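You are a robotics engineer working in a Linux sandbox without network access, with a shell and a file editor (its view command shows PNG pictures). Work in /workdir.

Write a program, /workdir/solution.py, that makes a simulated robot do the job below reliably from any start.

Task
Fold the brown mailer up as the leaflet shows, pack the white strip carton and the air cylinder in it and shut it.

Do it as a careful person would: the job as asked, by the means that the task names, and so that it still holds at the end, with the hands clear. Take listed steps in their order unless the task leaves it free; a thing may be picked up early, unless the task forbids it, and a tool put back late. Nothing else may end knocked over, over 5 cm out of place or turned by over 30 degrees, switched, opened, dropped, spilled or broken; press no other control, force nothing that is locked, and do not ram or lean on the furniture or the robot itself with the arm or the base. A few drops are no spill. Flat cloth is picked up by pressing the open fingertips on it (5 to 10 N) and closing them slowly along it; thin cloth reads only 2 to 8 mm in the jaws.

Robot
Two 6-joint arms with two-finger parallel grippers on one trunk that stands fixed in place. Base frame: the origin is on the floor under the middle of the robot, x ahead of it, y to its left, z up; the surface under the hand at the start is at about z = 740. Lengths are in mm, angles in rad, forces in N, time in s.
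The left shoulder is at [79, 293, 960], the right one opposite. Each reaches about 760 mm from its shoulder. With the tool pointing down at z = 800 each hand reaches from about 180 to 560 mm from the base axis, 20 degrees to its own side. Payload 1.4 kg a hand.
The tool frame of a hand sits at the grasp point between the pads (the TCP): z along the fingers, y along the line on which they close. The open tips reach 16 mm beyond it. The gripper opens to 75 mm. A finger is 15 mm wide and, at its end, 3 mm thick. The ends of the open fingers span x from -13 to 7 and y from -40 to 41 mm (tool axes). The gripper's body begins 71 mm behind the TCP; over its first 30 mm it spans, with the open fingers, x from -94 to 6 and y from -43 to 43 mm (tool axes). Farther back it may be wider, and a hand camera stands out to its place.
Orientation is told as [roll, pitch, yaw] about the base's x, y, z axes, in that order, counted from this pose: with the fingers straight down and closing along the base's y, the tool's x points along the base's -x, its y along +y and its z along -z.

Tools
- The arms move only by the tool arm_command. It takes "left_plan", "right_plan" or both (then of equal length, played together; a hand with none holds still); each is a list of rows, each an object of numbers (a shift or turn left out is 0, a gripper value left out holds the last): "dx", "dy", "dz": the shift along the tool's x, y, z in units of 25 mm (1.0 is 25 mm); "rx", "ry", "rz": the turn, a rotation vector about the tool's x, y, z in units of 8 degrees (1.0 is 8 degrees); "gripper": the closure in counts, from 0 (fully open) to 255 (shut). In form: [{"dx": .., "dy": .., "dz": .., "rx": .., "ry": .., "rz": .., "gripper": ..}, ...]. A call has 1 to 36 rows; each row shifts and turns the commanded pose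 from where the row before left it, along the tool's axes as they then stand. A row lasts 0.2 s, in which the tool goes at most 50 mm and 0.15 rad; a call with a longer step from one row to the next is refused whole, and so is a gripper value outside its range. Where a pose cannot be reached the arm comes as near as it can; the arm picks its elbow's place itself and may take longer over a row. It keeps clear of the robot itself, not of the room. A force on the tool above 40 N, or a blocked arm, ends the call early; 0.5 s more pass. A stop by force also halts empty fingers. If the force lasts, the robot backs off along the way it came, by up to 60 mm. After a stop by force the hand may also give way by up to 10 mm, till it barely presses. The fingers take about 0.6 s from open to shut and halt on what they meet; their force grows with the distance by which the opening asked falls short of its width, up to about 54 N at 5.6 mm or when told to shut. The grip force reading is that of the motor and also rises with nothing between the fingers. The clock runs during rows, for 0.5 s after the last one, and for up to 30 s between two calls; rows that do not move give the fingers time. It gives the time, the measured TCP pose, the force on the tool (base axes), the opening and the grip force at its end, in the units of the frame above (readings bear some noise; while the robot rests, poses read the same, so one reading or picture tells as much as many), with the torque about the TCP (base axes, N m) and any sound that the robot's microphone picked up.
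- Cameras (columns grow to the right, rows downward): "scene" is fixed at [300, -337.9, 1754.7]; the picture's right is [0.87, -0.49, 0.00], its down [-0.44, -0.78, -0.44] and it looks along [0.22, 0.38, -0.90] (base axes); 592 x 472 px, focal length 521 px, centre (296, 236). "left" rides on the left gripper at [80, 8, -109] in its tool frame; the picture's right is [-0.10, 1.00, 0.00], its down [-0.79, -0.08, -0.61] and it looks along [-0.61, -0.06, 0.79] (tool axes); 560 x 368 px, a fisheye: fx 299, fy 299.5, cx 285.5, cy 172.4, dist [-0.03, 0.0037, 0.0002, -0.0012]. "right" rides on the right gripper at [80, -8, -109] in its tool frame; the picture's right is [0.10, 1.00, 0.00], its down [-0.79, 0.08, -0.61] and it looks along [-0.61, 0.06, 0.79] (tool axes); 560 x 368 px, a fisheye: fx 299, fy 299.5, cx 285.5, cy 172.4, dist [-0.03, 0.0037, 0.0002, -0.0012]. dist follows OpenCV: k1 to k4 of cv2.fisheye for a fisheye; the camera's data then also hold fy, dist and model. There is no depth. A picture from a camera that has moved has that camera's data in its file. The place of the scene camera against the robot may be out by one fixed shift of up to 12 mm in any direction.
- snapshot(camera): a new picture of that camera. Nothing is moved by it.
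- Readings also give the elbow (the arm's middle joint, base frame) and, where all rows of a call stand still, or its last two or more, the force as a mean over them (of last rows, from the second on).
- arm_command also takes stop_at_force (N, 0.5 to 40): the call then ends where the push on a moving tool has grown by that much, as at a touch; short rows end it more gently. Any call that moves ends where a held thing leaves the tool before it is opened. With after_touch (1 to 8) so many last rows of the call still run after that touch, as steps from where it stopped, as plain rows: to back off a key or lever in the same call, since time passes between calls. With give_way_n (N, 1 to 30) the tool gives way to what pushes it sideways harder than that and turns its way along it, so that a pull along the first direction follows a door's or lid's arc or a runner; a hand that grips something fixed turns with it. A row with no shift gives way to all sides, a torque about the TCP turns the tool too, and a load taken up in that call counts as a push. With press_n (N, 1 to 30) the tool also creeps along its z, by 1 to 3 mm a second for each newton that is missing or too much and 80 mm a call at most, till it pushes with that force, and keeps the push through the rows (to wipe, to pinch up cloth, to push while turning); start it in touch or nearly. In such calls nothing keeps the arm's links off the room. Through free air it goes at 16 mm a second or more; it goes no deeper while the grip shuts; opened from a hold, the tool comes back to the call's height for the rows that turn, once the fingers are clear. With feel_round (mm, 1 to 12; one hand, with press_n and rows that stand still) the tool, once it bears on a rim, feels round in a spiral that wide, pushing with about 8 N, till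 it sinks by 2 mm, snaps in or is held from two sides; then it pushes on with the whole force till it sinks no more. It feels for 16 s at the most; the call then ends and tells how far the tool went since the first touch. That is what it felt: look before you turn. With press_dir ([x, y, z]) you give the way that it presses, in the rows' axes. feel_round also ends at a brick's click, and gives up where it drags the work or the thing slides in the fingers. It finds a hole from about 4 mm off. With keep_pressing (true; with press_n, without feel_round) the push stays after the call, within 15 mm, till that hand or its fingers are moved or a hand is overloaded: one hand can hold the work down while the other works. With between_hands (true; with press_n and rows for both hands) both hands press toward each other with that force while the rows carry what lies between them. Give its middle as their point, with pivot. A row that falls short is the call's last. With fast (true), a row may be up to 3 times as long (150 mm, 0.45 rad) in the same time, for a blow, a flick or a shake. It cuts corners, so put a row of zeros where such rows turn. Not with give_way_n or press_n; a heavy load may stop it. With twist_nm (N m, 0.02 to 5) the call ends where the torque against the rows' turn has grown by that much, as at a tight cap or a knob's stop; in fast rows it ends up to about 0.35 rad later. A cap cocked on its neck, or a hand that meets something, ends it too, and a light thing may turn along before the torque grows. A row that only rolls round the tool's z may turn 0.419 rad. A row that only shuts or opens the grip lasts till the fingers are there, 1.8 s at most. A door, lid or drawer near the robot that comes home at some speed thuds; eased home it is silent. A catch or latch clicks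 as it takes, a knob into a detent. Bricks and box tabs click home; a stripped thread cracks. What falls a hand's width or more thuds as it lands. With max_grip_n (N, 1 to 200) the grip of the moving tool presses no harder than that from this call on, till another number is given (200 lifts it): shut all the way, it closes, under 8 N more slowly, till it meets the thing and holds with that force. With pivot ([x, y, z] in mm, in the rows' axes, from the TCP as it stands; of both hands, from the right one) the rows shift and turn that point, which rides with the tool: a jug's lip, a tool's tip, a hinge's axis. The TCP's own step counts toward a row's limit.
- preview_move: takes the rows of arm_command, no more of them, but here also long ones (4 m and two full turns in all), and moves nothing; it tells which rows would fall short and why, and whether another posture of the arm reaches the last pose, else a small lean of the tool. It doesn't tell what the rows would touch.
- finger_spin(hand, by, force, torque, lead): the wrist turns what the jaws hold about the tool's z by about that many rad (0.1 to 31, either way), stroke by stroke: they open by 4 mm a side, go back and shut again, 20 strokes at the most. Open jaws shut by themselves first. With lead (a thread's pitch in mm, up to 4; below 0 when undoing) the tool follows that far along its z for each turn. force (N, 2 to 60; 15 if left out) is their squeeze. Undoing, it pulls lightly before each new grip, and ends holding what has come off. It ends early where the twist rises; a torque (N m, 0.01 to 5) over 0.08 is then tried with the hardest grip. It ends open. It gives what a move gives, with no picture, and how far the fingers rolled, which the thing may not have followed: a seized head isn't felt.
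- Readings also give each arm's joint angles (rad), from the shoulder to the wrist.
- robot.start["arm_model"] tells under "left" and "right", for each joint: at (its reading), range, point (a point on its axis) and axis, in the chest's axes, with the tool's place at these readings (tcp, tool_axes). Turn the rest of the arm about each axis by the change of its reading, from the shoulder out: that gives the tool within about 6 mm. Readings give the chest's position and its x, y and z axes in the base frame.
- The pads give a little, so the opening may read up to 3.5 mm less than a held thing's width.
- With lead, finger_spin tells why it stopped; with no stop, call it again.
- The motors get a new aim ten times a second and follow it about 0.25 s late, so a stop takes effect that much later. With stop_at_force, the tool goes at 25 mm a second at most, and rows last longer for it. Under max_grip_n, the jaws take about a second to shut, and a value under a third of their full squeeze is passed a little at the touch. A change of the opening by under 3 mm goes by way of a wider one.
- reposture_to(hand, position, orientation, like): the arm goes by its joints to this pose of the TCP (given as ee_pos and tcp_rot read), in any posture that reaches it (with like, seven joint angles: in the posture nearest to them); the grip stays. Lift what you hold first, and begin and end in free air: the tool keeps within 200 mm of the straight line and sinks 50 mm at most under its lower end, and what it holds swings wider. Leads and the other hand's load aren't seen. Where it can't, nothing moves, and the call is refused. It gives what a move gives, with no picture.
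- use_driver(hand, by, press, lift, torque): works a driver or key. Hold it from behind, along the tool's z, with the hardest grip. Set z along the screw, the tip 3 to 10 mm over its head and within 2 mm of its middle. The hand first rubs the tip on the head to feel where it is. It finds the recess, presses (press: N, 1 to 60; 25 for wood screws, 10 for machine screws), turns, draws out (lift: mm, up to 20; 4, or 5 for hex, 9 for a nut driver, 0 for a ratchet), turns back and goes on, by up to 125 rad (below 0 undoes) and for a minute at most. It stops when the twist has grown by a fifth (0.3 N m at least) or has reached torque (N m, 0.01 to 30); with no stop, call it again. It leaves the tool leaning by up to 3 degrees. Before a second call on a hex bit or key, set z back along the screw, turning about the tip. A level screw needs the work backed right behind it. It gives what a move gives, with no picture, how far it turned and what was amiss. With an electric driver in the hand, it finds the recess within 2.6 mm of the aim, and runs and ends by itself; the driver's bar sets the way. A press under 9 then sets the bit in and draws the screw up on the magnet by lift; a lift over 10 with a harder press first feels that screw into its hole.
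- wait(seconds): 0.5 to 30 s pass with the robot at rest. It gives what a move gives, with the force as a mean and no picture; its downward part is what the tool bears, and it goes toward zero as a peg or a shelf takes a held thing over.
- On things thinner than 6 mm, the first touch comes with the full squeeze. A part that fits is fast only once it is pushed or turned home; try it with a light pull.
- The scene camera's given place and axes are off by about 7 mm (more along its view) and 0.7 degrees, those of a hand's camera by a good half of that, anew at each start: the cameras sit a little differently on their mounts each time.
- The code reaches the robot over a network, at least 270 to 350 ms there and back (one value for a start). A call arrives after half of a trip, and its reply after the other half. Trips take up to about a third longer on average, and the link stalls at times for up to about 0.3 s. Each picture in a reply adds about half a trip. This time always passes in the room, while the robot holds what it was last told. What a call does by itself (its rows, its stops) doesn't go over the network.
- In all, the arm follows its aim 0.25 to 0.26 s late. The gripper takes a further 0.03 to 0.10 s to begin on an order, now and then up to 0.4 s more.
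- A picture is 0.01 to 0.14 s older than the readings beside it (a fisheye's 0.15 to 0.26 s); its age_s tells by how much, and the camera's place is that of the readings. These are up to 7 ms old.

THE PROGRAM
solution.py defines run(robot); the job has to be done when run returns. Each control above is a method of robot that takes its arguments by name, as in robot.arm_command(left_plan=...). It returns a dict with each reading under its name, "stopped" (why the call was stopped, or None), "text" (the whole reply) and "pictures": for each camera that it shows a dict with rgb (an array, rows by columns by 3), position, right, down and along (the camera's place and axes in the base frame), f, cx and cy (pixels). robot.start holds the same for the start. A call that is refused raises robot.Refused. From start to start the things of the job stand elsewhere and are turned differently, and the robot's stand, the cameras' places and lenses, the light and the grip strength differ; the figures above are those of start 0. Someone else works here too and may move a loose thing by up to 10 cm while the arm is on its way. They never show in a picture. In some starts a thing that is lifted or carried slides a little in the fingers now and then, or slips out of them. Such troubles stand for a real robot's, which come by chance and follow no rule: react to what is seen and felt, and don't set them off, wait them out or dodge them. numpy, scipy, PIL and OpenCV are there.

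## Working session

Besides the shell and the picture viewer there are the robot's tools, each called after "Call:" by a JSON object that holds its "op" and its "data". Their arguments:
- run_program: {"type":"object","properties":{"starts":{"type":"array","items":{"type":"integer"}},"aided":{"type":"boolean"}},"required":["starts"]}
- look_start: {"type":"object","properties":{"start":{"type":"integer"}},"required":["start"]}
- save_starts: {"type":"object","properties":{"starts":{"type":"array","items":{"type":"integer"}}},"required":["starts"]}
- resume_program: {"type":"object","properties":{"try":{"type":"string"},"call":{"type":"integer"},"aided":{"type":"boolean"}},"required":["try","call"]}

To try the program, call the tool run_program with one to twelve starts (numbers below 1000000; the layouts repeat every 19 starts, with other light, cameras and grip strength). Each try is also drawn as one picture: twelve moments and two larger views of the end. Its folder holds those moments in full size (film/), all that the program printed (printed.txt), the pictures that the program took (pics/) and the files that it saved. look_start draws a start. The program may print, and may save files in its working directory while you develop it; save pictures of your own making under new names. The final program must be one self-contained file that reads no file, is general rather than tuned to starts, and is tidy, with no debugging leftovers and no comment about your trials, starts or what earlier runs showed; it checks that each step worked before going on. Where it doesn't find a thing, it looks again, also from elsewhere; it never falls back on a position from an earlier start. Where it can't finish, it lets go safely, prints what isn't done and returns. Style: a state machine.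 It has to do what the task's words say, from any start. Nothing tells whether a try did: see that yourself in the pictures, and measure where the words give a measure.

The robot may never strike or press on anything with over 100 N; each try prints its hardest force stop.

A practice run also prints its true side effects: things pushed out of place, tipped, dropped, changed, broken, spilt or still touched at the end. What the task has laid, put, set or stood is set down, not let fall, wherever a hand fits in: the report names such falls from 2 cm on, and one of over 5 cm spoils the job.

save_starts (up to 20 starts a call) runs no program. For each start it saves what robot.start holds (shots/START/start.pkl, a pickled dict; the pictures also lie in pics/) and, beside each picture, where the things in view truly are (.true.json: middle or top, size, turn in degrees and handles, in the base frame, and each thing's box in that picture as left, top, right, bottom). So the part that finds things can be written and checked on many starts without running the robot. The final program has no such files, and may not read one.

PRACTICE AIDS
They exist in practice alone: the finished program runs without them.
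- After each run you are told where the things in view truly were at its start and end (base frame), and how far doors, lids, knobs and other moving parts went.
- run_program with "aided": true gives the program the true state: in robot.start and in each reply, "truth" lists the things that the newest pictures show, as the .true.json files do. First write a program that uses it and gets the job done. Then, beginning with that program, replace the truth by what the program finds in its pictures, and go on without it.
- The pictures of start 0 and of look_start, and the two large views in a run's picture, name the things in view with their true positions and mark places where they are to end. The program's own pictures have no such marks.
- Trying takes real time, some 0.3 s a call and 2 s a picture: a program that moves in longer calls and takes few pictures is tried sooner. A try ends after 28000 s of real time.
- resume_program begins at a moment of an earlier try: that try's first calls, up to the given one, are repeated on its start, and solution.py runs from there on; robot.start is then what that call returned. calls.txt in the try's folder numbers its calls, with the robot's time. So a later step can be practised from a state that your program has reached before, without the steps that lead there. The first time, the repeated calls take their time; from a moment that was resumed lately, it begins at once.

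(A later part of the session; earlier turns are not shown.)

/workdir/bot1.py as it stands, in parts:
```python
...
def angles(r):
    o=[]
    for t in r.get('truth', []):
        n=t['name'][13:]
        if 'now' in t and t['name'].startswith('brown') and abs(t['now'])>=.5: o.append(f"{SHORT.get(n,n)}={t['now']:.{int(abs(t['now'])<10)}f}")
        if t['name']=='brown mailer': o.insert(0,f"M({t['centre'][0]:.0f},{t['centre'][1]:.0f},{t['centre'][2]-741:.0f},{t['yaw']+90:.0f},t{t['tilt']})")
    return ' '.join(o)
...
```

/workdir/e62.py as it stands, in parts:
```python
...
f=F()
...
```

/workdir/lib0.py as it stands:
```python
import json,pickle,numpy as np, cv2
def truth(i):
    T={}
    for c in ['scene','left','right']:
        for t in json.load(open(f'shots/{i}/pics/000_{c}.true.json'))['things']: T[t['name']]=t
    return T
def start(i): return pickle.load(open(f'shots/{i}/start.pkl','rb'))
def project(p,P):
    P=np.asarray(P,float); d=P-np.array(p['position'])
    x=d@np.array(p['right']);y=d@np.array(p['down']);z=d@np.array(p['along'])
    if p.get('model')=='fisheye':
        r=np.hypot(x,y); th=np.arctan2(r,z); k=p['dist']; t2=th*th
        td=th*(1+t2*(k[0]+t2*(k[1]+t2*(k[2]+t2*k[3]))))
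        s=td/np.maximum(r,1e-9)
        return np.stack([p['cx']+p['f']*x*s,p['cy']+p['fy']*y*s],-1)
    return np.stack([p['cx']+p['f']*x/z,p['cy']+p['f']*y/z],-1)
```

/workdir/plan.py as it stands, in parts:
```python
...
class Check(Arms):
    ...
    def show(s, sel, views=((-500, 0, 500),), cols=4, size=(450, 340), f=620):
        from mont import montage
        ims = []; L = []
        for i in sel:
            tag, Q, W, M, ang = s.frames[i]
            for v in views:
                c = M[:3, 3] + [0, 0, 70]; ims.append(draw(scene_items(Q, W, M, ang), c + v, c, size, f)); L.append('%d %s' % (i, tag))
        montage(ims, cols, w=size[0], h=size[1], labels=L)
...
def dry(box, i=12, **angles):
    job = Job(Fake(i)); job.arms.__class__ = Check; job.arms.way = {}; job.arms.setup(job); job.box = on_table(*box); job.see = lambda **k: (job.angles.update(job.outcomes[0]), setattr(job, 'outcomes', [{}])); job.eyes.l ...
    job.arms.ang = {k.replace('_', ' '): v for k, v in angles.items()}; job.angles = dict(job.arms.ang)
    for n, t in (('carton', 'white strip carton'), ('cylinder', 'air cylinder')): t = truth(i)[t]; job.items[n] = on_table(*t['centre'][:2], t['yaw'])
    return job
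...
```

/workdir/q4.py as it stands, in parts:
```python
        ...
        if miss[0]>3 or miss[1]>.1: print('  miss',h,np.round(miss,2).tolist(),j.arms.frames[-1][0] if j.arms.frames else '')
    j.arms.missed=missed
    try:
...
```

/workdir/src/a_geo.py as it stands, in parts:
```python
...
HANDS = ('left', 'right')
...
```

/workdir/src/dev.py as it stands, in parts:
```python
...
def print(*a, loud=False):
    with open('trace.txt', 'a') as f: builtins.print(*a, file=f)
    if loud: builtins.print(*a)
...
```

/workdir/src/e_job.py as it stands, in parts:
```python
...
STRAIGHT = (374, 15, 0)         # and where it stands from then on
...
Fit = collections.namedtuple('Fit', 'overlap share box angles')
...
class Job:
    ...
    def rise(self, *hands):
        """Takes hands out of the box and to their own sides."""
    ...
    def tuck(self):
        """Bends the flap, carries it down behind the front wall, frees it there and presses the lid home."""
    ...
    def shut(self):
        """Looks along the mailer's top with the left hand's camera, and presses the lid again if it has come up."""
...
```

```bash
cd /workdir && sed -n 104,170p plan.py; cat > p1.py <<'E'
from plan import *
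for box in eval(sys.argv[2]) if len(sys.argv)>2 else [STRAIGHT]:
    j=dry(box,back=86,front=84,lid=6,left_front_ear=90,left_back_ear=90,right_front_ear=90,right_back_ear=90,left_outer=90,left_top=90,left_inner=90,right_outer=90,right_top=90,right_inner=90)
    j.arms.quiet=True; j.rise(*HANDS); j.arms.quiet=False
    j.angles.update({'left wing':86,'right wing':86}); j.arms.ang=dict(j.angles); j.tuck()
    j.angles.update(lid=95,flap=84); j.eyes.look=lambda h: None; j.fit=lambda *a: Fit(0,0,None,None); j.shut()
print([(i,f[0]) for i,f in enumerate(j.arms.frames)])
j.arms.show(eval(sys.argv[1]),views=((-150,-480,130),),cols=4)
E
python3 p1.py '[]' '[STRAIGHT,(361,15,0)]' 2>&1 | cut -c1-200
```

```text
        for h in HANDS: s.model[h].error = np.zeros(24); s.sync(h)
        s.ang = {}; s.next = None; s.w = {h: 75. for h in HANDS}; s.frames = []; s.boxM = None; s.nextM = None; s.quiet = False; s.obs = OBS; s.miss = {}
    def hint(s, M=None, later=None, **a):
        if later is not None: s.later = later
        if later is not None and M is None: return
        s.next = {**(s.next or s.ang), **{k.replace('_', ' '): v for k, v in a.items()}}; s.nextM = M
    def tool(s, h): return s.way[h].T if h in s.way else Arms.tool(s, h)
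    def anchor(s): pass
    def sync(s, h):
        if h in s.way: s.way[h] = s.way[h].by_tip()
        else: Arms.sync(s, h)
    def width(s, h): return getattr(s, 'fake_width', {}).get(h) or max(s.w[h], 3)
    def missed(s, h, miss):
        if miss[0] > 1.5 or miss[1] > .02: s.miss[h] = max(s.miss.get(h, (0, 0)), (round(miss[0]), round(math.degrees(miss[1]))))
    def go(s, paths, step=35, turn=0.12, rest=0, **o):
        f = sys._getframe(1)
        while f.f_code.co_name in ('move', 'travel', 'firmly', 'press'): f = f.f_back
        tag = '%s:%d' % (f.f_code.co_name[:9], f.f_lineno - f.f_code.co_firstlineno)
        if o.get('max_grip_n') == 5: paths = {h: [w.but(width=41) for w in p] for h, p in paths.items()}
        s.miss = {}; P = s.rows(paths, step, turn)
        n = max(len(p) for p in P.values()); a0 = s.ang; a1 = s.next or a0; s.next = None
        M0 = s.job.box; M1 = s.nextM if s.nextM is not None else M0; s.nextM = None
        worst = {}; qs = {h: [s.q[h]] for h in P}
        for k in range(n):
            for h, p in P.items():
                s.way[h], s.q[h], s.asked[h] = p[k]; qs[h].append(s.q[h])
                if s.way[h].width is not None: s.w[h] = s.way[h].width
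            f = (k + 1) / n; ang = {x: a0.get(x, 0) + f * (a1[x] - a0.get(x, 0)) for x in a1}; M = blend(M0, M1, f)
            if s.quiet or (k % 2 and k < n - 1): continue
            report({h: parts(h, s.q[h], s.w[h]) for h in HANDS}, boxparts(M, ang), worst, s.obs)
            C = {h: parts(h, s.model[h].chain.ik(s.asked[h], TIP, s.q[h], -9, 9)[0], s.w[h]) for h in HANDS}
            worst['cam-cam'] = min(worst.get('cam-cam', (999,)), *[(round(apply(s.asked[h], HAND_CORNERS)[:, 0].min()), h) for h in HANDS])
            worst['cmd'] = min(worst.get('cmd', (99,)), nearest(C['left'], C['right']))
        s.ang = a1; s.robot.r['time_s'] += (n + rest) * .2 + .9
        s.frames.append((tag, dict(s.q), dict(s.w), M1, a1))
        if s.quiet: return
        out = worst_text(worst) + ['MISS %s %s' % x for x in s.miss.items()]
        for h in P:
            c = s.model[h].chain; Q = np.array(qs[h]); m = np.minimum(Q - c.lo, c.hi - Q).min(0)
            if m.min() < .2: out.append('%s-q%d=%.2f' % (h[0], m.argmin() + 1, m.min()))
            if np.abs(np.diff(Q, axis=0)).max() > .3: out.append('%s-jump=%.2f' % (h[0], np.abs(np.diff(Q, axis=0)).max()))
        if out or VERBOSE: print('%2d %5.1f %-12s' % (len(s.frames) - 1, s.robot.r['time_s'], tag), *out)
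    def show(s, sel, views=((-500, 0, 500),), cols=4, size=(450, 340), f=620):
        from mont import montage
        ims = []; L = []
        for i in sel:
            tag, Q, W, M, ang = s.frames[i]
            for v in views:
                c = M[:3, 3] + [0, 0, 70]; ims.append(draw(scene_items(Q, W, M, ang), c + v, c, size, f)); L.append('%d %s' % (i, tag))
        montage(ims, cols, w=size[0], h=size[1], labels=L)
VERBOSE = False
def dry(box, i=12, **angles):
    job = Job(Fake(i)); job.arms.__class__ = Check; job.arms.way = {}; job.arms.setup(job); job.box = on_table(*box); job.see = lambda **k: (job.angles.update(job.outcomes[0]), setattr(job, 'outcomes', [{}])); job.eyes.look = lambda c: None; job.eyes.clear = lambda P, m=0: np.ones(len(P), bool); job.check_pinch = lambda h: None; job.look_at = lambda name, *a, **k: job.items[name]
    job.arms.ang = {k.replace('_', ' '): v for k, v in angles.items()}; job.angles = dict(job.arms.ang)
    for n, t in (('carton', 'white strip carton'), ('cylinder', 'air cylinder')): t = truth(i)[t]; job.items[n] = on_table(*t['centre'][:2], t['yaw'])
    return job
def play(job, state, last=None):
    while state and state != last and hasattr(job, state.split()[0]):
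        print('==', state, '%.0f' % job.arms.robot.r['time_s']); state = getattr(job, state.split()[0])(*state.split()[1:])
 1   9.0 bend_flap:3  l-q5=0.17 l-jump=0.36
 2  10.3 bend_flap:4  l-q6=0.19
 3  17.2 bend_flap:10 MISS left (0, 6) l-q4=0.03
 5  23.6 take_wedg:6  r-box=-1(finger-/lid)
 6  25.3 take_wedg:7  r-box=-1(finger-/lid) MISS left (0, 6) l-q4=0.03
 7  30.2 take_wedg:8  r-box=-1(finger-/lid) MISS left (0, 6) l-q4=0.03 l-jump=0.40
 8  31.7 take_wedg:10 r-box=-1(finger-/lid)
 9  33.2 take_wedg:10 r-box=-1(finger-/lid)
10  34.7 take_wedg:10 r-box=-1(finger-/lid)
11  36.4 lower_wed:6  r-box=5(finger-/lid)
12  38.1 lower_wed:6  r-box=6(finger+/flap)
13  39.8 lower_wed:6  r-box=6(finger+/flap)
14  41.5 lower_wed:6  r-box=5(finger+/flap)
15  43.0 lower_wed:6  r-box=5(finger+/flap)
16  44.5 lower_wed:6  r-box=6(finger+/flap)
17  46.0 lower_wed:6  r-box=6(finger+/flap)
18  47.3 lower_wed:6  r-box=6(finger+/flap)
 1   9.0 bend_flap:3  l-q5=0.17 l-jump=0.37
 2  10.3 bend_flap:4  l-q6=0.18
 3  17.2 bend_flap:10 MISS left (0, 7) l-q4=0.03
 5  23.6 take_wedg:6  r-box=-1(finger-/lid)
 6  25.3 take_wedg:7  r-box=-1(finger-/lid) MISS left (0, 7) l-q4=0.03
 7  30.2 take_wedg:8  r-box=-1(finger-/lid) MISS left (0, 6) l-q4=0.03 l-jump=0.42
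 8  31.7 take_wedg:10 r-box=-1(finger-/lid)
 9  33.2 take_wedg:10 r-box=-1(finger-/lid)
10  34.7 take_wedg:10 r-box=-1(finger-/lid)
11  36.4 lower_wed:6  r-box=5(finger-/lid)
12  38.1 lower_wed:6  r-box=6(finger+/flap)
13  39.8 lower_wed:6  r-box=6(finger+/flap)
14  41.5 lower_wed:6  r-box=5(finger+/flap)
15  43.0 lower_wed:6  r-box=5(finger+/flap)
16  44.5 lower_wed:6  r-box=6(finger+/flap)
17  46.0 lower_wed:6  r-box=6(finger+/flap)
18  47.3 lower_wed:6  r-box=6(finger+/flap) cam-cam=182(right)
[(0, 'rise:7'), (1, 'bend_flap:3'), (2, 'bend_flap:4'), (3, 'bend_flap:10'), (4, 'take_wedg:5'), (5, 'take_wedg:6'), (6, 'take_wedg:7'), (7, 'take_wedg:8'), (8, 'take_wedg:10'), (9, 'take_wedg:10'), (
Traceback (most recent call last):
  File "/workdir/p1.py", line 8, in <module>
    j.arms.show(eval(sys.argv[1]),views=((-150,-480,130),),cols=4)
    ~~~~~~~~~~~^^^^^^^^^^^^^^^^^^^^^^^^^^^^^^^^^^^^^^^^^^^^^^^^^^^
  File "/workdir/plan.py", line 153, in show
    montage(ims, cols, w=size[0], h=size[1], labels=L)
    ~~~~~~~^^^^^^^^^^^^^^^^^^^^^^^^^^^^^^^^^^^^^^^^^^^
  File "/workdir/mont.py", line 16, in montage
    cv2.imwrite(out,np.vstack([np.hstack(T[k:k+cols]) for k in range(0,len(T),cols)])[...,::-1])
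                    ~~~~~~~~~^^^^^^^^^^^^^^^^^^^^^^^^^^^^^^^^^^^^^^^^^^^^^^^^^^^^^^^^
ValueError: need at least one array to concatenate
```

```bash
cd /workdir && sed -i "s/^    j.arms.missed=missed/    j.arms.missed=missed; ch=j.carrying_height; j.carrying_height=lambda n,a,b: (z:=ch(n,a,b), print('   height',n,z))[0]/" q4.py && (time python3 q4.py 059_start71 059_start68 059_start60 059_start65 059_start73 2>&1 | cut -c1-170 | grep -v "^ *[0-9]* *[0-9.]* \(pack\|set_down\|rise\)\|^==" )
```

```text
# 059_start71 [390.6  16.7] -27 {'carton': ([675.0, -378.0], 52), 'cylinder': ([410.0, 358.0], -119)}
   height cylinder 60
  -> {'carton': ([675.0, -378.0], 52), 'cylinder': ([565.0, 325.0], -25)}
  drags 3 t=130
   carton 99.64330533286285
   height carton 95
34 159.9 transfer:11  r-box=4(yawmotor/flap)
   cylinder 15.0
   height cylinder 35
# 059_start68 [427.5 -58.7] -29 {'carton': ([453.0, -415.0], 128), 'cylinder': ([452.0, 248.0], -166)}
   height cylinder 35
  -> {'carton': ([453.0, -415.0], 128), 'cylinder': ([640.0, 280.0], 0)}
  drags 3 t=131
   carton 79.72419022334414
   height carton 95
34 161.0 transfer:11  r-box=-1(yawmotor/flap)
   cylinder 30.0
   height cylinder 60
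# 059_start60 [312. 155.] -28 {'carton': ([483.0, -217.0], -77), 'cylinder': ([252.0, 363.0], 163)}
   height carton 35
   height cylinder 35
  -> {'carton': ([555.0, -315.0], 25), 'cylinder': ([535.0, 385.0], 90)}
  drags 3 t=147
   carton 17.148093901084223
   height carton 35
43 174.5 transfer:11  r-box=2(yawmotor/flap)
   cylinder 0.0
   height cylinder 35
# 059_start65 [375.6 -65.2] 5 {'carton': ([674.0, -256.0], -177), 'cylinder': ([610.0, 222.0], 58)}
   height cylinder 35
  -> {'carton': ([674.0, -256.0], -177), 'cylinder': ([535.0, 340.0], -25)}
  drags 3 t=126
   carton 30.0
   height carton 60
   cylinder 15.0
   height cylinder 35
50 190.6 transfer:11  l-box=-7(yawmotor/flap)
# 059_start73 [351.4 -23.5] 17 {'carton': ([551.0, -307.0], -122), 'cylinder': ([509.0, 354.0], 158)}
   height carton 35
  -> {'carton': ([570.0, -315.0], 25), 'cylinder': ([509.0, 354.0], 158)}
  drags 2 t=115
   carton 15.0
   height carton 35
   cylinder 15.0
   height cylinder 60
real	2m49.851s
user	2m48.619s
sys	0m2.201s
```

Call:
{"op": "run_program", "data": {"starts": [76,77,78,80,82,83,85,87,88,90,92,93], "aided": true}}

```text
start 76: the program ran to its end; ended at 1130 s after 424 calls; force stops 0; side effects: none; picture: runs/060_start76/film.png
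truly, at the start (base frame, mm): brown mailer middle [430.0, 6.0, 741.0], turned -116.0 degrees; white strip carton middle [627.0, -292.0, 750.0], turned -51.0 degrees; brown mailer inside top [433.0, 5.0, 743.0], turned -116.0 degrees; air cylinder middle [553.0, 355.0, 749.0], turned -72.0 degrees; leaflet middle [345.0, 661.0, 873.0], turned 180.0 degrees; green plug gauge middle [532.0, -478.0, 782.0], turned -90.0 degrees; red plug gauge middle [532.0, -408.0, 782.0], turned -90.0 degrees; yellow oil bottle middle [562.0, -552.0, 790.0], turned -90.0 degrees; brown mailer right inner wall middle [339.0, -176.0, 741.0], turned to 0.0 degrees (shut 90.0, open 0.0); brown mailer right wall top middle [354.0, -146.0, 741.0], turned to 0.0 degrees (shut 90.0, open 0.0); brown mailer right outer wall middle [370.0, -114.0, 741.0], turned to -0.0 degrees (shut 90.0, open 0.0); brown mailer right back ear middle [454.0, -146.0, 741.0], turned to 0.0 degrees (shut 90.0, open 0.0); brown mailer left front ear middle [406.0, 159.0, 741.0], turned to -0.0 degrees (shut 90.0, open 0.0)
truly, at the end (base frame, mm): brown mailer middle [387.0, 25.0, 741.0], turned -92.0 degrees; leaflet middle [345.0, 661.0, 873.0], turned 180.0 degrees; brown mailer left wall top middle [390.0, 125.0, 805.0], turned to 77.5 degrees (shut 90.0, open 0.0); brown mailer left front ear middle [354.0, 126.0, 774.0], turned to 89.5 degrees (shut 90.0, open 0.0); brown mailer left outer wall middle [390.0, 128.0, 773.0], turned to 89.7 degrees (shut 90.0, open 0.0); green plug gauge middle [532.0, -478.0, 782.0], turned -90.0 degrees; brown mailer left inner wall middle [390.0, 121.0, 775.0], turned to 101.7 degrees (shut 90.0, open 0.0); red plug gauge middle [532.0, -408.0, 782.0], turned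 -90.0 degrees; yellow oil bottle middle [562.0, -552.0, 790.0], turned -90.0 degrees
truly, parts that move: brown mailer right inner wall turns from 90 (shut) to 0 (open) degrees: 0 at the start, -0.1 to 135.2 on the way, 98.5 at the end; brown mailer right wall top turns from 90 (shut) to 0 (open) degrees: 0 at the start, 0 to 84.4 on the way, 80.8 at the end; brown mailer right outer wall turns from 90 (shut) to 0 (open) degrees: -0 at the start, -0 to 90.5 on the way, 89.6 at the end; brown mailer right back ear turns from 90 (shut) to 0 (open) degrees: 0 at the start, -7.1 to 134.9 on the way, 89.5 at the end; brown mailer left front ear turns from 90 (shut) to 0 (open) degrees: -0 at the start, -5.5 to 149.8 on the way, 89.5 at the end; brown mailer left outer wall turns from 90 (shut) to 0 (open) degrees: -0 at the start, -0.7 to 90.7 on the way, 89.7 at the end; brown mailer left wall top turns from 90 (shut) to 0 (open) degrees: 0 at the start, 0 to 80 on the way, 77.5 at the end; brown mailer left back ear turns from 90 (shut) to 0 (open) degrees: 0 at the start, -7.1 to 146.8 on the way, 89.5 at the end
END shut t=1130 ['M(387,25,-2.0)', 'LFe=90', 'Li=102', 'Lo=90', 'Lt=78']

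start 77: the program ran to its end; ended at 1115 s after 406 calls; force stops 0; side effects: none; picture: runs/060_start77/film.png
truly, at the start (base frame, mm): brown mailer middle [396.0, -80.0, 741.0], turned -123.0 degrees; white strip carton middle [562.0, -358.0, 750.0], turned 16.0 degrees; brown mailer inside top [399.0, -82.0, 743.0], turned -123.0 degrees; air cylinder middle [551.0, 249.0, 749.0], turned 42.0 degrees; leaflet middle [345.0, 561.0, 873.0], turned 180.0 degrees; green plug gauge middle [532.0, -578.0, 782.0], turned -90.0 degrees; red plug gauge middle [532.0, -508.0, 782.0], turned -90.0 degrees; yellow oil bottle middle [562.0, -652.0, 790.0], turned -90.0 degrees; brown mailer right inner wall middle [285.0, -251.0, 741.0], turned to 0.0 degrees (shut 90.0, open 0.0); brown mailer right wall top middle [304.0, -223.0, 741.0], turned to 0.0 degrees (shut 90.0, open 0.0); brown mailer right back ear middle [402.0, -234.0, 741.0], turned to 0.0 degrees (shut 90.0, open 0.0); brown mailer right lid wing middle [484.0, -275.0, 741.0], turned to 0.0 degrees (shut 90.0, open 0.0); brown mailer left front ear middle [389.0, 74.0, 741.0], turned to -0.0 degrees (shut 90.0, open 0.0); brown mailer right outer wall middle [323.0, -193.0, 741.0], turned to -0.0 degrees (shut 90.0, open 0.0)
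truly, at the end (base frame, mm): brown mailer middle [391.0, 22.0, 741.0], turned -92.0 degrees; leaflet middle [345.0, 561.0, 873.0], turned 180.0 degrees; brown mailer left wall top middle [394.0, 122.0, 805.0], turned to 78.0 degrees (shut 90.0, open 0.0); brown mailer left front ear middle [358.0, 124.0, 775.0], turned to 89.6 degrees (shut 90.0, open 0.0); brown mailer left outer wall middle [395.0, 126.0, 773.0], turned to 89.6 degrees (shut 90.0, open 0.0); brown mailer left inner wall middle [394.0, 119.0, 775.0], turned to 101.2 degrees (shut 90.0, open 0.0); green plug gauge middle [532.0, -578.0, 782.0], turned -90.0 degrees; red plug gauge middle [532.0, -508.0, 782.0], turned -90.0 degrees
truly, parts that move: brown mailer right inner wall turns from 90 (shut) to 0 (open) degrees: 0 at the start, -0.1 to 137 on the way, 100.6 at the end; brown mailer right wall top turns from 90 (shut) to 0 (open) degrees: 0 at the start, 0 to 80.5 on the way, 78.6 at the end; brown mailer right back ear turns from 90 (shut) to 0 (open) degrees: 0 at the start, -8.2 to 136 on the way, 89.5 at the end; brown mailer right lid wing turns from 90 (shut) to 0 (open) degrees: 0 at the start, 0 to 144.5 on the way, 89.1 at the end; brown mailer left front ear turns from 90 (shut) to 0 (open) degrees: -0 at the start, -7 to 150.5 on the way, 89.6 at the end; brown mailer right outer wall turns from 90 (shut) to 0 (open) degrees: -0 at the start, -0 to 90.4 on the way, 89.6 at the end; brown mailer left outer wall turns from 90 (shut) to 0 (open) degrees: -0 at the start, -0.6 to 90.5 on the way, 89.6 at the end; brown mailer left wall top turns from 90 (shut) to 0 (open) degrees: 0 at the start, 0 to 79.9 on the way, 78 at the end
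END shut t=1115 ['M(391,22,-2.0)', 'LFe=90', 'Li=101', 'Lo=90', 'Lt=78']

start 78: the program ran to its end; ended at 1126 s after 423 calls; force stops 0; side effects: none; picture: runs/060_start78/film.png
truly, at the start (base frame, mm): brown mailer middle [296.0, -91.0, 741.0], turned -73.0 degrees; white strip carton middle [532.0, -256.0, 750.0], turned -169.0 degrees; brown mailer inside top [300.0, -90.0, 743.0], turned -73.0 degrees; air cylinder middle [354.0, 269.0, 749.0], turned 126.0 degrees; brown mailer left outer wall middle [255.0, 38.0, 741.0], turned to -0.0 degrees (shut 90.0, open 0.0); brown mailer left wall top middle [245.0, 71.0, 741.0], turned to 0.0 degrees (shut 90.0, open 0.0); brown mailer left inner wall middle [234.0, 104.0, 741.0], turned to 0.0 degrees (shut 90.0, open 0.0); brown mailer left back ear middle [343.0, 56.0, 741.0], turned to 0.0 degrees (shut 90.0, open 0.0); brown mailer left front ear middle [173.0, 3.0, 741.0], turned to -0.0 degrees (shut 90.0, open 0.0); brown mailer right wall top middle [347.0, -253.0, 741.0], turned to 0.0 degrees (shut 90.0, open 0.0); brown mailer right outer wall middle [336.0, -220.0, 741.0], turned to -0.0 degrees (shut 90.0, open 0.0); brown mailer right inner wall middle [357.0, -286.0, 741.0], turned to 0.0 degrees (shut 90.0, open 0.0); brown mailer right front ear middle [249.0, -238.0, 741.0], turned to -0.0 degrees (shut 90.0, open 0.0); brown mailer left lid wing middle [433.0, 73.0, 741.0], turned to 0.0 degrees (shut 90.0, open 0.0); brown mailer right back ear middle [419.0, -185.0, 741.0], turned to 0.0 degrees (shut 90.0, open 0.0); brown mailer back wall middle [382.0, -64.0, 741.0], turned to -0.0 degrees (shut 90.0, open 0.0)
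truly, at the end (base frame, mm): brown mailer middle [399.0, 12.0, 741.0], turned -93.0 degrees; leaflet middle [245.0, 561.0, 873.0], turned 180.0 degrees; red plug gauge middle [432.0, -508.0, 782.0], turned -90.0 degrees; green plug gauge middle [432.0, -578.0, 782.0], turned -90.0 degrees; yellow oil bottle middle [462.0, -652.0, 790.0], turned -90.0 degrees; brown mailer left wall top middle [403.0, 112.0, 805.0], turned to 78.3 degrees (shut 90.0, open 0.0); brown mailer left front ear middle [367.0, 114.0, 774.0], turned to 89.5 degrees (shut 90.0, open 0.0); brown mailer left outer wall middle [404.0, 115.0, 773.0], turned to 89.6 degrees (shut 90.0, open 0.0); brown mailer left inner wall middle [403.0, 108.0, 775.0], turned to 100.9 degrees (shut 90.0, open 0.0)
truly, parts that move: brown mailer left outer wall turns from 90 (shut) to 0 (open) degrees: -0 at the start, -0 to 90.4 on the way, 89.6 at the end; brown mailer left wall top turns from 90 (shut) to 0 (open) degrees: 0 at the start, -0.1 to 80.2 on the way, 78.3 at the end; brown mailer left inner wall turns from 90 (shut) to 0 (open) degrees: 0 at the start, -0.1 to 127.4 on the way, 100.9 at the end; brown mailer left back ear turns from 90 (shut) to 0 (open) degrees: 0 at the start, -6.4 to 146 on the way, 89.5 at the end; brown mailer left front ear turns from 90 (shut) to 0 (open) degrees: -0 at the start, -5.6 to 145.1 on the way, 89.5 at the end; brown mailer right wall top turns from 90 (shut) to 0 (open) degrees: 0 at the start, 0 to 80.8 on the way, 79.1 at the end; brown mailer right outer wall turns from 90 (shut) to 0 (open) degrees: -0 at the start, -0.1 to 90.5 on the way, 89.6 at the end; brown mailer right inner wall turns from 90 (shut) to 0 (open) degrees: 0 at the start, -0.1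 to 134.4 on the way, 100.1 at the end
END shut t=1126 ['M(399,12,-3.0)', 'LFe=90', 'Li=101', 'Lo=90', 'Lt=78']

start 80: the program ran to its end; ended at 1601 s after 524 calls; force stops 0; side effects: none; picture: runs/060_start80/film.png
truly, at the start (base frame, mm): brown mailer middle [255.0, -80.0, 742.0], turned -103.0 degrees; white strip carton middle [517.0, -266.0, 752.0], turned -74.0 degrees; brown mailer inside top [259.0, -81.0, 743.0], turned -103.0 degrees; air cylinder middle [358.0, 289.0, 749.0], turned -55.0 degrees; brown mailer left outer wall middle [287.0, 52.0, 742.0], turned to -0.0 degrees (shut 90.0, open 0.0); brown mailer left wall top middle [295.0, 86.0, 742.0], turned to -0.0 degrees (shut 90.0, open 0.0); brown mailer left front ear middle [198.0, 64.0, 742.0], turned to -0.0 degrees (shut 90.0, open 0.0); brown mailer left inner wall middle [303.0, 119.0, 742.0], turned to -0.0 degrees (shut 90.0, open 0.0); green plug gauge middle [382.0, -528.0, 782.0], turned -90.0 degrees; red plug gauge middle [382.0, -458.0, 782.0], turned -90.0 degrees; brown mailer left back ear middle [371.0, 22.0, 742.0], turned to 0.0 degrees (shut 90.0, open 0.0); brown mailer front wall middle [167.0, -59.0, 742.0], turned to -0.0 degrees (shut 90.0, open 0.0); yellow oil bottle middle [412.0, -602.0, 790.0], turned -90.0 degrees; brown mailer back wall middle [343.0, -101.0, 742.0], turned to -0.0 degrees (shut 90.0, open 0.0); brown mailer left lid wing middle [457.0, -9.0, 741.0], turned to 0.0 degrees (shut 90.0, open 0.0); brown mailer right inner wall middle [208.0, -278.0, 742.0], turned to -0.0 degrees (shut 90.0, open 0.0)
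truly, at the end (base frame, mm): brown mailer middle [399.0, 41.0, 741.0], turned -91.0 degrees; green plug gauge middle [382.0, -528.0, 782.0], turned -90.0 degrees; red plug gauge middle [382.0, -458.0, 782.0], turned -90.0 degrees; leaflet middle [195.0, 611.0, 873.0], turned 180.0 degrees; yellow oil bottle middle [412.0, -602.0, 790.0], turned -90.0 degrees; brown mailer left wall top middle [401.0, 141.0, 805.0], turned to 77.5 degrees (shut 90.0, open 0.0); brown mailer left front ear middle [365.0, 142.0, 775.0], turned to 89.5 degrees (shut 90.0, open 0.0); brown mailer left outer wall middle [401.0, 145.0, 773.0], turned to 89.7 degrees (shut 90.0, open 0.0); brown mailer left inner wall middle [401.0, 137.0, 775.0], turned to 101.7 degrees (shut 90.0, open 0.0)
truly, parts that move: brown mailer left outer wall turns from 90 (shut) to 0 (open) degrees: -0 at the start, -0 to 90.6 on the way, 89.7 at the end; brown mailer left wall top turns from 90 (shut) to 0 (open) degrees: -0 at the start, -0 to 79.9 on the way, 77.5 at the end; brown mailer left front ear turns from 90 (shut) to 0 (open) degrees: -0 at the start, -7.8 to 150.7 on the way, 89.5 at the end; brown mailer left inner wall turns from 90 (shut) to 0 (open) degrees: -0 at the start, -0 to 129.7 on the way, 101.7 at the end; brown mailer left back ear turns from 90 (shut) to 0 (open) degrees: 0 at the start, -7.7 to 141.4 on the way, 89.5 at the end; brown mailer front wall turns from 90 (shut) to 0 (open) degrees: -0 at the start, -0 to 138.6 on the way, 83.4 at the end; brown mailer back wall turns from 90 (shut) to 0 (open) degrees: -0 at the start, -0 to 138.6 on the way, 90.6 at the end; brown mailer left lid wing turns from 90 (shut) to 0 (open) degrees: 0 at the start, -0.1 to 147.2 on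 the way, 89.1 at the end
END shut t=1601 ['M(399,41,-1.0)', 'LFe=90', 'Li=102', 'Lo=90', 'Lt=78']

start 82: the program ran to its end; ended at 1564 s after 507 calls; force stops 0; side effects: none; picture: runs/060_start82/film.png
truly, at the start (base frame, mm): brown mailer middle [302.0, 124.0, 742.0], turned -57.0 degrees; white strip carton middle [429.0, -245.0, 750.0], turned -133.0 degrees; brown mailer inside top [305.0, 126.0, 743.0], turned -57.0 degrees; air cylinder middle [419.0, 320.0, 752.0], turned -64.0 degrees; green plug gauge middle [432.0, -478.0, 782.0], turned -90.0 degrees; red plug gauge middle [432.0, -408.0, 782.0], turned -90.0 degrees; yellow oil bottle middle [462.0, -552.0, 790.0], turned -90.0 degrees; leaflet middle [245.0, 661.0, 873.0], turned 180.0 degrees; brown mailer left inner wall middle [190.0, 295.0, 742.0], turned to -0.0 degrees (shut 90.0, open 0.0); brown mailer left wall top middle [209.0, 266.0, 742.0], turned to -0.0 degrees (shut 90.0, open 0.0); brown mailer left back ear middle [307.0, 279.0, 742.0], turned to 0.0 degrees (shut 90.0, open 0.0); brown mailer left lid wing middle [389.0, 320.0, 741.0], turned to -0.0 degrees (shut 90.0, open 0.0); brown mailer left outer wall middle [228.0, 237.0, 742.0], turned to 0.0 degrees (shut 90.0, open 0.0); brown mailer left front ear middle [158.0, 180.0, 741.0], turned to 0.0 degrees (shut 90.0, open 0.0)
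truly, at the end (base frame, mm): brown mailer middle [420.0, 28.0, 741.0], turned -95.0 degrees; green plug gauge middle [432.0, -478.0, 782.0], turned -90.0 degrees; leaflet middle [245.0, 661.0, 873.0], turned 180.0 degrees; yellow oil bottle middle [462.0, -552.0, 790.0], turned -90.0 degrees; red plug gauge middle [432.0, -408.0, 782.0], turned -90.0 degrees; brown mailer left wall top middle [428.0, 127.0, 805.0], turned to 77.3 degrees (shut 90.0, open 0.0); brown mailer left front ear middle [392.0, 130.0, 775.0], turned to 89.5 degrees (shut 90.0, open 0.0); brown mailer left outer wall middle [428.0, 131.0, 773.0], turned to 89.7 degrees (shut 90.0, open 0.0); brown mailer left inner wall middle [428.0, 124.0, 775.0], turned to 101.9 degrees (shut 90.0, open 0.0)
truly, parts that move: brown mailer left inner wall turns from 90 (shut) to 0 (open) degrees: -0 at the start, -0.3 to 130.8 on the way, 101.9 at the end; brown mailer left wall top turns from 90 (shut) to 0 (open) degrees: -0 at the start, -0.2 to 79.9 on the way, 77.3 at the end; brown mailer left back ear turns from 90 (shut) to 0 (open) degrees: 0 at the start, -7.6 to 148.2 on the way, 89.5 at the end; brown mailer left lid wing turns from 90 (shut) to 0 (open) degrees: -0 at the start, -0 to 146.3 on the way, 89.1 at the end; brown mailer left outer wall turns from 90 (shut) to 0 (open) degrees: 0 at the start, 0 to 90.5 on the way, 89.7 at the end; brown mailer left front ear turns from 90 (shut) to 0 (open) degrees: 0 at the start, -7.7 to 149.9 on the way, 89.5 at the end; brown mailer lid turns from 90 (shut) to 0 (open) degrees: -0 at the start, -0 to 91.1 on the way, 91.1 at the end; brown mailer tuck flap turns from 90 (shut) to 0 (open) degrees: 0 at the start, -1.3 to 139.1 on the way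, 88.4 at the end
END shut t=1564 ['M(420,28,-5.0)', 'LFe=90', 'Li=102', 'Lo=90', 'Lt=77']

start 83: the program ran to its end; ended at 1401 s after 542 calls; force stops 0; side effects: none; picture: runs/060_start83/film.png
truly, at the start (base frame, mm): brown mailer middle [337.0, 41.0, 741.0], turned -116.0 degrees; white strip carton middle [551.0, -316.0, 750.0], turned -77.0 degrees; brown mailer inside top [341.0, 40.0, 743.0], turned -116.0 degrees; air cylinder middle [547.0, 252.0, 749.0], turned 75.0 degrees; leaflet middle [245.0, 561.0, 873.0], turned 180.0 degrees; red plug gauge middle [432.0, -508.0, 782.0], turned -90.0 degrees; green plug gauge middle [432.0, -578.0, 782.0], turned -90.0 degrees; yellow oil bottle middle [462.0, -652.0, 790.0], turned -90.0 degrees; brown mailer left inner wall middle [426.0, 225.0, 741.0], turned to 0.0 degrees (shut 90.0, open 0.0); brown mailer left front ear middle [312.0, 194.0, 741.0], turned to -0.0 degrees (shut 90.0, open 0.0); brown mailer left wall top middle [411.0, 195.0, 741.0], turned to 0.0 degrees (shut 90.0, open 0.0); tabbed strip middle [462.0, 841.0, 770.0], turned -90.0 degrees; tabbed strip middle [495.0, 841.0, 770.0], turned -90.0 degrees; brown mailer left outer wall middle [396.0, 163.0, 741.0], turned to -0.0 degrees (shut 90.0, open 0.0); tabbed strip middle [528.0, 841.0, 770.0], turned -90.0 degrees; brown mailer right inner wall middle [249.0, -143.0, 741.0], turned to 0.0 degrees (shut 90.0, open 0.0)
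truly, at the end (base frame, mm): brown mailer middle [404.0, 27.0, 741.0], turned -91.0 degrees; leaflet middle [245.0, 561.0, 873.0], turned 180.0 degrees; red plug gauge middle [432.0, -508.0, 782.0], turned -90.0 degrees; green plug gauge middle [432.0, -578.0, 782.0], turned -90.0 degrees; yellow oil bottle middle [462.0, -652.0, 790.0], turned -90.0 degrees; brown mailer left wall top middle [407.0, 128.0, 805.0], turned to 78.2 degrees (shut 90.0, open 0.0); brown mailer left front ear middle [370.0, 128.0, 774.0], turned to 89.5 degrees (shut 90.0, open 0.0); brown mailer left outer wall middle [407.0, 131.0, 773.0], turned to 89.6 degrees (shut 90.0, open 0.0); brown mailer left inner wall middle [407.0, 124.0, 775.0], turned to 101.0 degrees (shut 90.0, open 0.0)
truly, parts that move: brown mailer left inner wall turns from 90 (shut) to 0 (open) degrees: 0 at the start, 0 to 130.6 on the way, 101 at the end; brown mailer left front ear turns from 90 (shut) to 0 (open) degrees: -0 at the start, -5.8 to 150.8 on the way, 89.5 at the end; brown mailer left wall top turns from 90 (shut) to 0 (open) degrees: 0 at the start, 0 to 80.2 on the way, 78.2 at the end; brown mailer left outer wall turns from 90 (shut) to 0 (open) degrees: -0 at the start, -0 to 90.5 on the way, 89.6 at the end; brown mailer right inner wall turns from 90 (shut) to 0 (open) degrees: 0 at the start, 0 to 133.2 on the way, 100.6 at the end; brown mailer right lid wing turns from 90 (shut) to 0 (open) degrees: 0 at the start, 0 to 143.4 on the way, 89.1 at the end; brown mailer left back ear turns from 90 (shut) to 0 (open) degrees: 0 at the start, -7 to 147.7 on the way, 89.5 at the end; brown mailer back wall turns from 90 (shut) to 0 (open) degrees: -0 at the start, -0 to 138.3 on the way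, 86 at the end
END shut t=1401 ['M(404,27,-1.0)', 'LFe=90', 'Li=101', 'Lo=90', 'Lt=78']

start 85: the program ran to its end; ended at 1065 s after 392 calls; force stops 0; side effects: none; picture: runs/060_start85/film.png
truly, at the start (base frame, mm): brown mailer middle [433.0, 15.0, 741.0], turned -61.0 degrees; white strip carton middle [575.0, -217.0, 752.0], turned 112.0 degrees; brown mailer inside top [436.0, 17.0, 743.0], turned -61.0 degrees; air cylinder middle [496.0, 403.0, 749.0], turned 145.0 degrees; leaflet middle [345.0, 661.0, 873.0], turned 180.0 degrees; green plug gauge middle [532.0, -478.0, 782.0], turned -90.0 degrees; red plug gauge middle [532.0, -408.0, 782.0], turned -90.0 degrees; yellow oil bottle middle [562.0, -552.0, 790.0], turned -90.0 degrees; brown mailer left inner wall middle [333.0, 193.0, 741.0], turned to 0.0 degrees (shut 90.0, open 0.0); brown mailer left wall top middle [350.0, 164.0, 741.0], turned to 0.0 degrees (shut 90.0, open 0.0); brown mailer right front ear middle [417.0, -138.0, 741.0], turned to -0.0 degrees (shut 90.0, open 0.0); brown mailer left outer wall middle [367.0, 133.0, 741.0], turned to -0.0 degrees (shut 90.0, open 0.0); brown mailer left back ear middle [449.0, 169.0, 741.0], turned to 0.0 degrees (shut 90.0, open 0.0); brown mailer right inner wall middle [533.0, -163.0, 741.0], turned to -0.0 degrees (shut 90.0, open 0.0)
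truly, at the end (base frame, mm): brown mailer middle [397.0, 26.0, 741.0], turned -90.0 degrees; leaflet middle [345.0, 661.0, 873.0], turned 180.0 degrees; brown mailer left wall top middle [397.0, 126.0, 805.0], turned to 77.6 degrees (shut 90.0, open 0.0); brown mailer left front ear middle [361.0, 126.0, 775.0], turned to 89.5 degrees (shut 90.0, open 0.0); brown mailer left outer wall middle [397.0, 130.0, 773.0], turned to 89.7 degrees (shut 90.0, open 0.0); green plug gauge middle [532.0, -478.0, 782.0], turned -90.0 degrees; brown mailer left inner wall middle [397.0, 123.0, 775.0], turned to 101.6 degrees (shut 90.0, open 0.0); red plug gauge middle [532.0, -408.0, 782.0], turned -90.0 degrees; yellow oil bottle middle [562.0, -552.0, 790.0], turned -90.0 degrees
truly, parts that move: brown mailer left inner wall turns from 90 (shut) to 0 (open) degrees: 0 at the start, 0 to 132.2 on the way, 101.6 at the end; brown mailer left wall top turns from 90 (shut) to 0 (open) degrees: 0 at the start, 0 to 80 on the way, 77.6 at the end; brown mailer right front ear turns from 90 (shut) to 0 (open) degrees: -0 at the start, -7.4 to 145.1 on the way, 89.6 at the end; brown mailer left outer wall turns from 90 (shut) to 0 (open) degrees: -0 at the start, -0.7 to 90.5 on the way, 89.7 at the end; brown mailer left back ear turns from 90 (shut) to 0 (open) degrees: 0 at the start, -9.4 to 149.5 on the way, 89.5 at the end; brown mailer right inner wall turns from 90 (shut) to 0 (open) degrees: -0 at the start, -0.1 to 134.4 on the way, 100.2 at the end; brown mailer left lid wing turns from 90 (shut) to 0 (open) degrees: 0 at the start, 0 to 146 on the way, 89.1 at the end; brown mailer back wall turns from 90 (shut) to 0 (open) degrees: -0 at the start, -0 to 139.4 on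 the way, 88.5 at the end
END shut t=1065 ['M(397,26,0.0)', 'LFe=90', 'Li=102', 'Lo=90', 'Lt=78', 'Lw=89']

start 87: the program ran to its end; ended at 1065 s after 402 calls; force stops 0; side effects: none; picture: runs/060_start87/film.png
truly, at the start (base frame, mm): brown mailer middle [433.0, -60.0, 741.0], turned -119.0 degrees; white strip carton middle [460.0, -418.0, 750.0], turned 128.0 degrees; brown mailer inside top [436.0, -62.0, 743.0], turned -119.0 degrees; air cylinder middle [467.0, 251.0, 749.0], turned 15.0 degrees; leaflet middle [345.0, 511.0, 873.0], turned 180.0 degrees; brown mailer right inner wall middle [334.0, -238.0, 741.0], turned to 0.0 degrees (shut 90.0, open 0.0); red plug gauge middle [532.0, -558.0, 782.0], turned -90.0 degrees; green plug gauge middle [532.0, -628.0, 782.0], turned -90.0 degrees; brown mailer right wall top middle [350.0, -208.0, 741.0], turned to 0.0 degrees (shut 90.0, open 0.0); brown mailer right outer wall middle [367.0, -178.0, 741.0], turned to -0.0 degrees (shut 90.0, open 0.0); tabbed strip middle [562.0, 791.0, 770.0], turned -90.0 degrees; brown mailer right back ear middle [449.0, -213.0, 741.0], turned to 0.0 degrees (shut 90.0, open 0.0); tabbed strip middle [595.0, 791.0, 770.0], turned -90.0 degrees; yellow oil bottle middle [562.0, -702.0, 790.0], turned -90.0 degrees; brown mailer right front ear middle [293.0, -127.0, 741.0], turned to -0.0 degrees (shut 90.0, open 0.0); brown mailer left front ear middle [416.0, 94.0, 741.0], turned to -0.0 degrees (shut 90.0, open 0.0)
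truly, at the end (base frame, mm): brown mailer middle [401.0, 14.0, 741.0], turned -87.0 degrees; leaflet middle [346.0, 518.0, 873.0], turned -179.0 degrees; brown mailer left wall top middle [396.0, 114.0, 805.0], turned to 77.7 degrees (shut 90.0, open 0.0); red plug gauge middle [532.0, -558.0, 782.0], turned -90.0 degrees; green plug gauge middle [532.0, -628.0, 782.0], turned -90.0 degrees; brown mailer left front ear middle [359.0, 112.0, 775.0], turned to 89.5 degrees (shut 90.0, open 0.0); brown mailer left outer wall middle [395.0, 117.0, 773.0], turned to 89.7 degrees (shut 90.0, open 0.0); brown mailer left inner wall middle [396.0, 110.0, 775.0], turned to 101.5 degrees (shut 90.0, open 0.0)
truly, parts that move: brown mailer right inner wall turns from 90 (shut) to 0 (open) degrees: 0 at the start, -0.1 to 136.7 on the way, 100.9 at the end; brown mailer right wall top turns from 90 (shut) to 0 (open) degrees: 0 at the start, 0 to 80.3 on the way, 78.3 at the end; brown mailer right outer wall turns from 90 (shut) to 0 (open) degrees: -0 at the start, -0 to 90.4 on the way, 89.6 at the end; brown mailer right back ear turns from 90 (shut) to 0 (open) degrees: 0 at the start, -8.7 to 133.4 on the way, 89.5 at the end; brown mailer right front ear turns from 90 (shut) to 0 (open) degrees: -0 at the start, -7.7 to 145.7 on the way, 89.6 at the end; brown mailer left front ear turns from 90 (shut) to 0 (open) degrees: -0 at the start, -7.7 to 152.1 on the way, 89.5 at the end; brown mailer right lid wing turns from 90 (shut) to 0 (open) degrees: 0 at the start, 0 to 144.2 on the way, 89.1 at the end; brown mailer left outer wall turns from 90 (shut) to 0 (open) degrees: -0 at the start, -0.6 to 90.7 on the way, 89.7 at the end
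END shut t=1065 ['M(401,14,3.0)', 'LFe=90', 'Li=102', 'Lo=90', 'Lt=78', 'Lw=89']

start 88: the program ran to its end; ended at 1085 s after 416 calls; force stops 0; side effects: none; picture: runs/060_start88/film.png
truly, at the start (base frame, mm): brown mailer middle [295.0, -13.0, 741.0], turned -88.0 degrees; white strip carton middle [498.0, -335.0, 750.0], turned -36.0 degrees; brown mailer inside top [299.0, -12.0, 743.0], turned -88.0 degrees; air cylinder middle [407.0, 323.0, 749.0], turned 85.0 degrees; brown mailer left outer wall middle [290.0, 122.0, 741.0], turned to -0.0 degrees (shut 90.0, open 0.0); brown mailer left wall top middle [289.0, 157.0, 741.0], turned to 0.0 degrees (shut 90.0, open 0.0); brown mailer right back ear middle [388.0, -136.0, 741.0], turned to 0.0 degrees (shut 90.0, open 0.0); brown mailer right outer wall middle [299.0, -148.0, 741.0], turned to -0.0 degrees (shut 90.0, open 0.0); brown mailer right wall top middle [300.0, -182.0, 741.0], turned to 0.0 degrees (shut 90.0, open 0.0); brown mailer left inner wall middle [288.0, 191.0, 741.0], turned to 0.0 degrees (shut 90.0, open 0.0); brown mailer left back ear middle [380.0, 116.0, 741.0], turned to 0.0 degrees (shut 90.0, open 0.0); brown mailer right inner wall middle [301.0, -217.0, 741.0], turned to 0.0 degrees (shut 90.0, open 0.0); brown mailer left front ear middle [202.0, 111.0, 741.0], turned to -0.0 degrees (shut 90.0, open 0.0); brown mailer right lid wing middle [478.0, -122.0, 741.0], turned to 0.0 degrees (shut 90.0, open 0.0); brown mailer right front ear middle [210.0, -141.0, 741.0], turned to -0.0 degrees (shut 90.0, open 0.0); brown mailer back wall middle [385.0, -10.0, 741.0], turned to -0.0 degrees (shut 90.0, open 0.0)
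truly, at the end (base frame, mm): brown mailer middle [400.0, 21.0, 741.0], turned -90.0 degrees; leaflet middle [245.0, 611.0, 873.0], turned 180.0 degrees; green plug gauge middle [432.0, -528.0, 782.0], turned -90.0 degrees; red plug gauge middle [432.0, -458.0, 782.0], turned -90.0 degrees; yellow oil bottle middle [462.0, -602.0, 790.0], turned -90.0 degrees; brown mailer left wall top middle [400.0, 121.0, 805.0], turned to 77.6 degrees (shut 90.0, open 0.0); brown mailer left front ear middle [364.0, 121.0, 774.0], turned to 89.5 degrees (shut 90.0, open 0.0); brown mailer left outer wall middle [400.0, 124.0, 773.0], turned to 89.6 degrees (shut 90.0, open 0.0); brown mailer left inner wall middle [400.0, 117.0, 775.0], turned to 101.6 degrees (shut 90.0, open 0.0)
truly, parts that move: brown mailer left outer wall turns from 90 (shut) to 0 (open) degrees: -0 at the start, -0 to 90.7 on the way, 89.6 at the end; brown mailer left wall top turns from 90 (shut) to 0 (open) degrees: 0 at the start, 0 to 80 on the way, 77.6 at the end; brown mailer right back ear turns from 90 (shut) to 0 (open) degrees: 0 at the start, -10.9 to 135.9 on the way, 89.5 at the end; brown mailer right outer wall turns from 90 (shut) to 0 (open) degrees: -0 at the start, -0 to 90.4 on the way, 89.6 at the end; brown mailer right wall top turns from 90 (shut) to 0 (open) degrees: 0 at the start, -0.2 to 80.8 on the way, 78.8 at the end; brown mailer left inner wall turns from 90 (shut) to 0 (open) degrees: 0 at the start, -0.1 to 133.6 on the way, 101.6 at the end; brown mailer left back ear turns from 90 (shut) to 0 (open) degrees: 0 at the start, -10.9 to 150.6 on the way, 89.5 at the end; brown mailer right inner wall turns from 90 (shut) to 0 (open) degrees: 0 at the start, 0 to 135.2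 on the way, 100.5 at the end
END shut t=1085 ['M(400,21,0.0)', 'LFe=90', 'Li=102', 'Lo=90', 'Lt=78']

start 90: the program ran to its end; ended at 1630 s after 514 calls; force stops 0; side effects: none; picture: runs/060_start90/film.png
truly, at the start (base frame, mm): brown mailer middle [404.0, 7.0, 741.0], turned -117.0 degrees; white strip carton middle [688.0, -392.0, 750.0], turned 51.0 degrees; brown mailer inside top [408.0, 6.0, 743.0], turned -117.0 degrees; air cylinder middle [419.0, 340.0, 749.0], turned -118.0 degrees; brown mailer left front ear middle [383.0, 160.0, 741.0], turned to -0.0 degrees (shut 90.0, open 0.0); brown mailer left outer wall middle [466.0, 127.0, 741.0], turned to -0.0 degrees (shut 90.0, open 0.0); brown mailer left wall top middle [482.0, 158.0, 741.0], turned to 0.0 degrees (shut 90.0, open 0.0); brown mailer front wall middle [324.0, 49.0, 741.0], turned to 0.0 degrees (shut 90.0, open 0.0); brown mailer left inner wall middle [498.0, 189.0, 741.0], turned to 0.0 degrees (shut 90.0, open 0.0); red plug gauge middle [532.0, -508.0, 782.0], turned -90.0 degrees; green plug gauge middle [532.0, -578.0, 782.0], turned -90.0 degrees; brown mailer left back ear middle [541.0, 79.0, 741.0], turned to 0.0 degrees (shut 90.0, open 0.0); brown mailer back wall middle [485.0, -34.0, 741.0], turned to -0.0 degrees (shut 90.0, open 0.0); yellow oil bottle middle [562.0, -652.0, 790.0], turned -90.0 degrees; brown mailer right front ear middle [267.0, -64.0, 741.0], turned to -0.0 degrees (shut 90.0, open 0.0); brown mailer right outer wall middle [342.0, -113.0, 741.0], turned to -0.0 degrees (shut 90.0, open 0.0)
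truly, at the end (base frame, mm): brown mailer middle [409.0, 30.0, 741.0], turned -96.0 degrees; leaflet middle [345.0, 561.0, 873.0], turned 180.0 degrees; brown mailer left wall top middle [420.0, 130.0, 805.0], turned to 78.4 degrees (shut 90.0, open 0.0); brown mailer left front ear middle [383.0, 133.0, 774.0], turned to 89.6 degrees (shut 90.0, open 0.0); brown mailer left outer wall middle [420.0, 133.0, 773.0], turned to 89.7 degrees (shut 90.0, open 0.0); green plug gauge middle [532.0, -578.0, 782.0], turned -90.0 degrees; red plug gauge middle [532.0, -508.0, 782.0], turned -90.0 degrees; brown mailer left inner wall middle [419.0, 126.0, 775.0], turned to 100.8 degrees (shut 90.0, open 0.0)
truly, parts that move: brown mailer left front ear turns from 90 (shut) to 0 (open) degrees: -0 at the start, -7 to 148.1 on the way, 89.6 at the end; brown mailer left outer wall turns from 90 (shut) to 0 (open) degrees: -0 at the start, -0.7 to 90.5 on the way, 89.7 at the end; brown mailer left wall top turns from 90 (shut) to 0 (open) degrees: 0 at the start, 0 to 81.3 on the way, 78.4 at the end; brown mailer front wall turns from 90 (shut) to 0 (open) degrees: 0 at the start, -0.1 to 138.2 on the way, 83.4 at the end; brown mailer left inner wall turns from 90 (shut) to 0 (open) degrees: 0 at the start, -0.1 to 132.7 on the way, 100.8 at the end; brown mailer left back ear turns from 90 (shut) to 0 (open) degrees: 0 at the start, -9.9 to 149.9 on the way, 89.5 at the end; brown mailer back wall turns from 90 (shut) to 0 (open) degrees: -0 at the start, -0 to 139.6 on the way, 91.2 at the end; brown mailer right front ear turns from 90 (shut) to 0 (open) degrees: -0 at the start, -7 to 144.9 on the way, 89.5 at the end
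END shut t=1630 ['M(409,30,-6.0)', 'LFe=90', 'Li=101', 'Lo=90', 'Lt=78']

start 92: the program ran to its end; ended at 1292 s after 457 calls; force stops 0; side effects: none; picture: runs/060_start92/film.png
truly, at the start (base frame, mm): brown mailer middle [349.0, -28.0, 741.0], turned -73.0 degrees; white strip carton middle [549.0, -312.0, 750.0], turned -122.0 degrees; brown mailer inside top [353.0, -26.0, 743.0], turned -73.0 degrees; air cylinder middle [518.0, 346.0, 749.0], turned -21.0 degrees; leaflet middle [295.0, 561.0, 873.0], turned 180.0 degrees; red plug gauge middle [482.0, -508.0, 782.0], turned -90.0 degrees; green plug gauge middle [482.0, -578.0, 782.0], turned -90.0 degrees; brown mailer right inner wall middle [409.0, -223.0, 741.0], turned to 0.0 degrees (shut 90.0, open 0.0); yellow oil bottle middle [512.0, -652.0, 790.0], turned -90.0 degrees; brown mailer right front ear middle [301.0, -174.0, 741.0], turned to -0.0 degrees (shut 90.0, open 0.0); brown mailer left inner wall middle [289.0, 168.0, 741.0], turned to 0.0 degrees (shut 90.0, open 0.0); brown mailer right wall top middle [399.0, -190.0, 741.0], turned to 0.0 degrees (shut 90.0, open 0.0); brown mailer left wall top middle [299.0, 135.0, 741.0], turned to 0.0 degrees (shut 90.0, open 0.0); brown mailer right outer wall middle [388.0, -157.0, 741.0], turned to -0.0 degrees (shut 90.0, open 0.0); brown mailer left outer wall middle [310.0, 102.0, 741.0], turned to -0.0 degrees (shut 90.0, open 0.0); brown mailer left back ear middle [397.0, 119.0, 741.0], turned to 0.0 degrees (shut 90.0, open 0.0)
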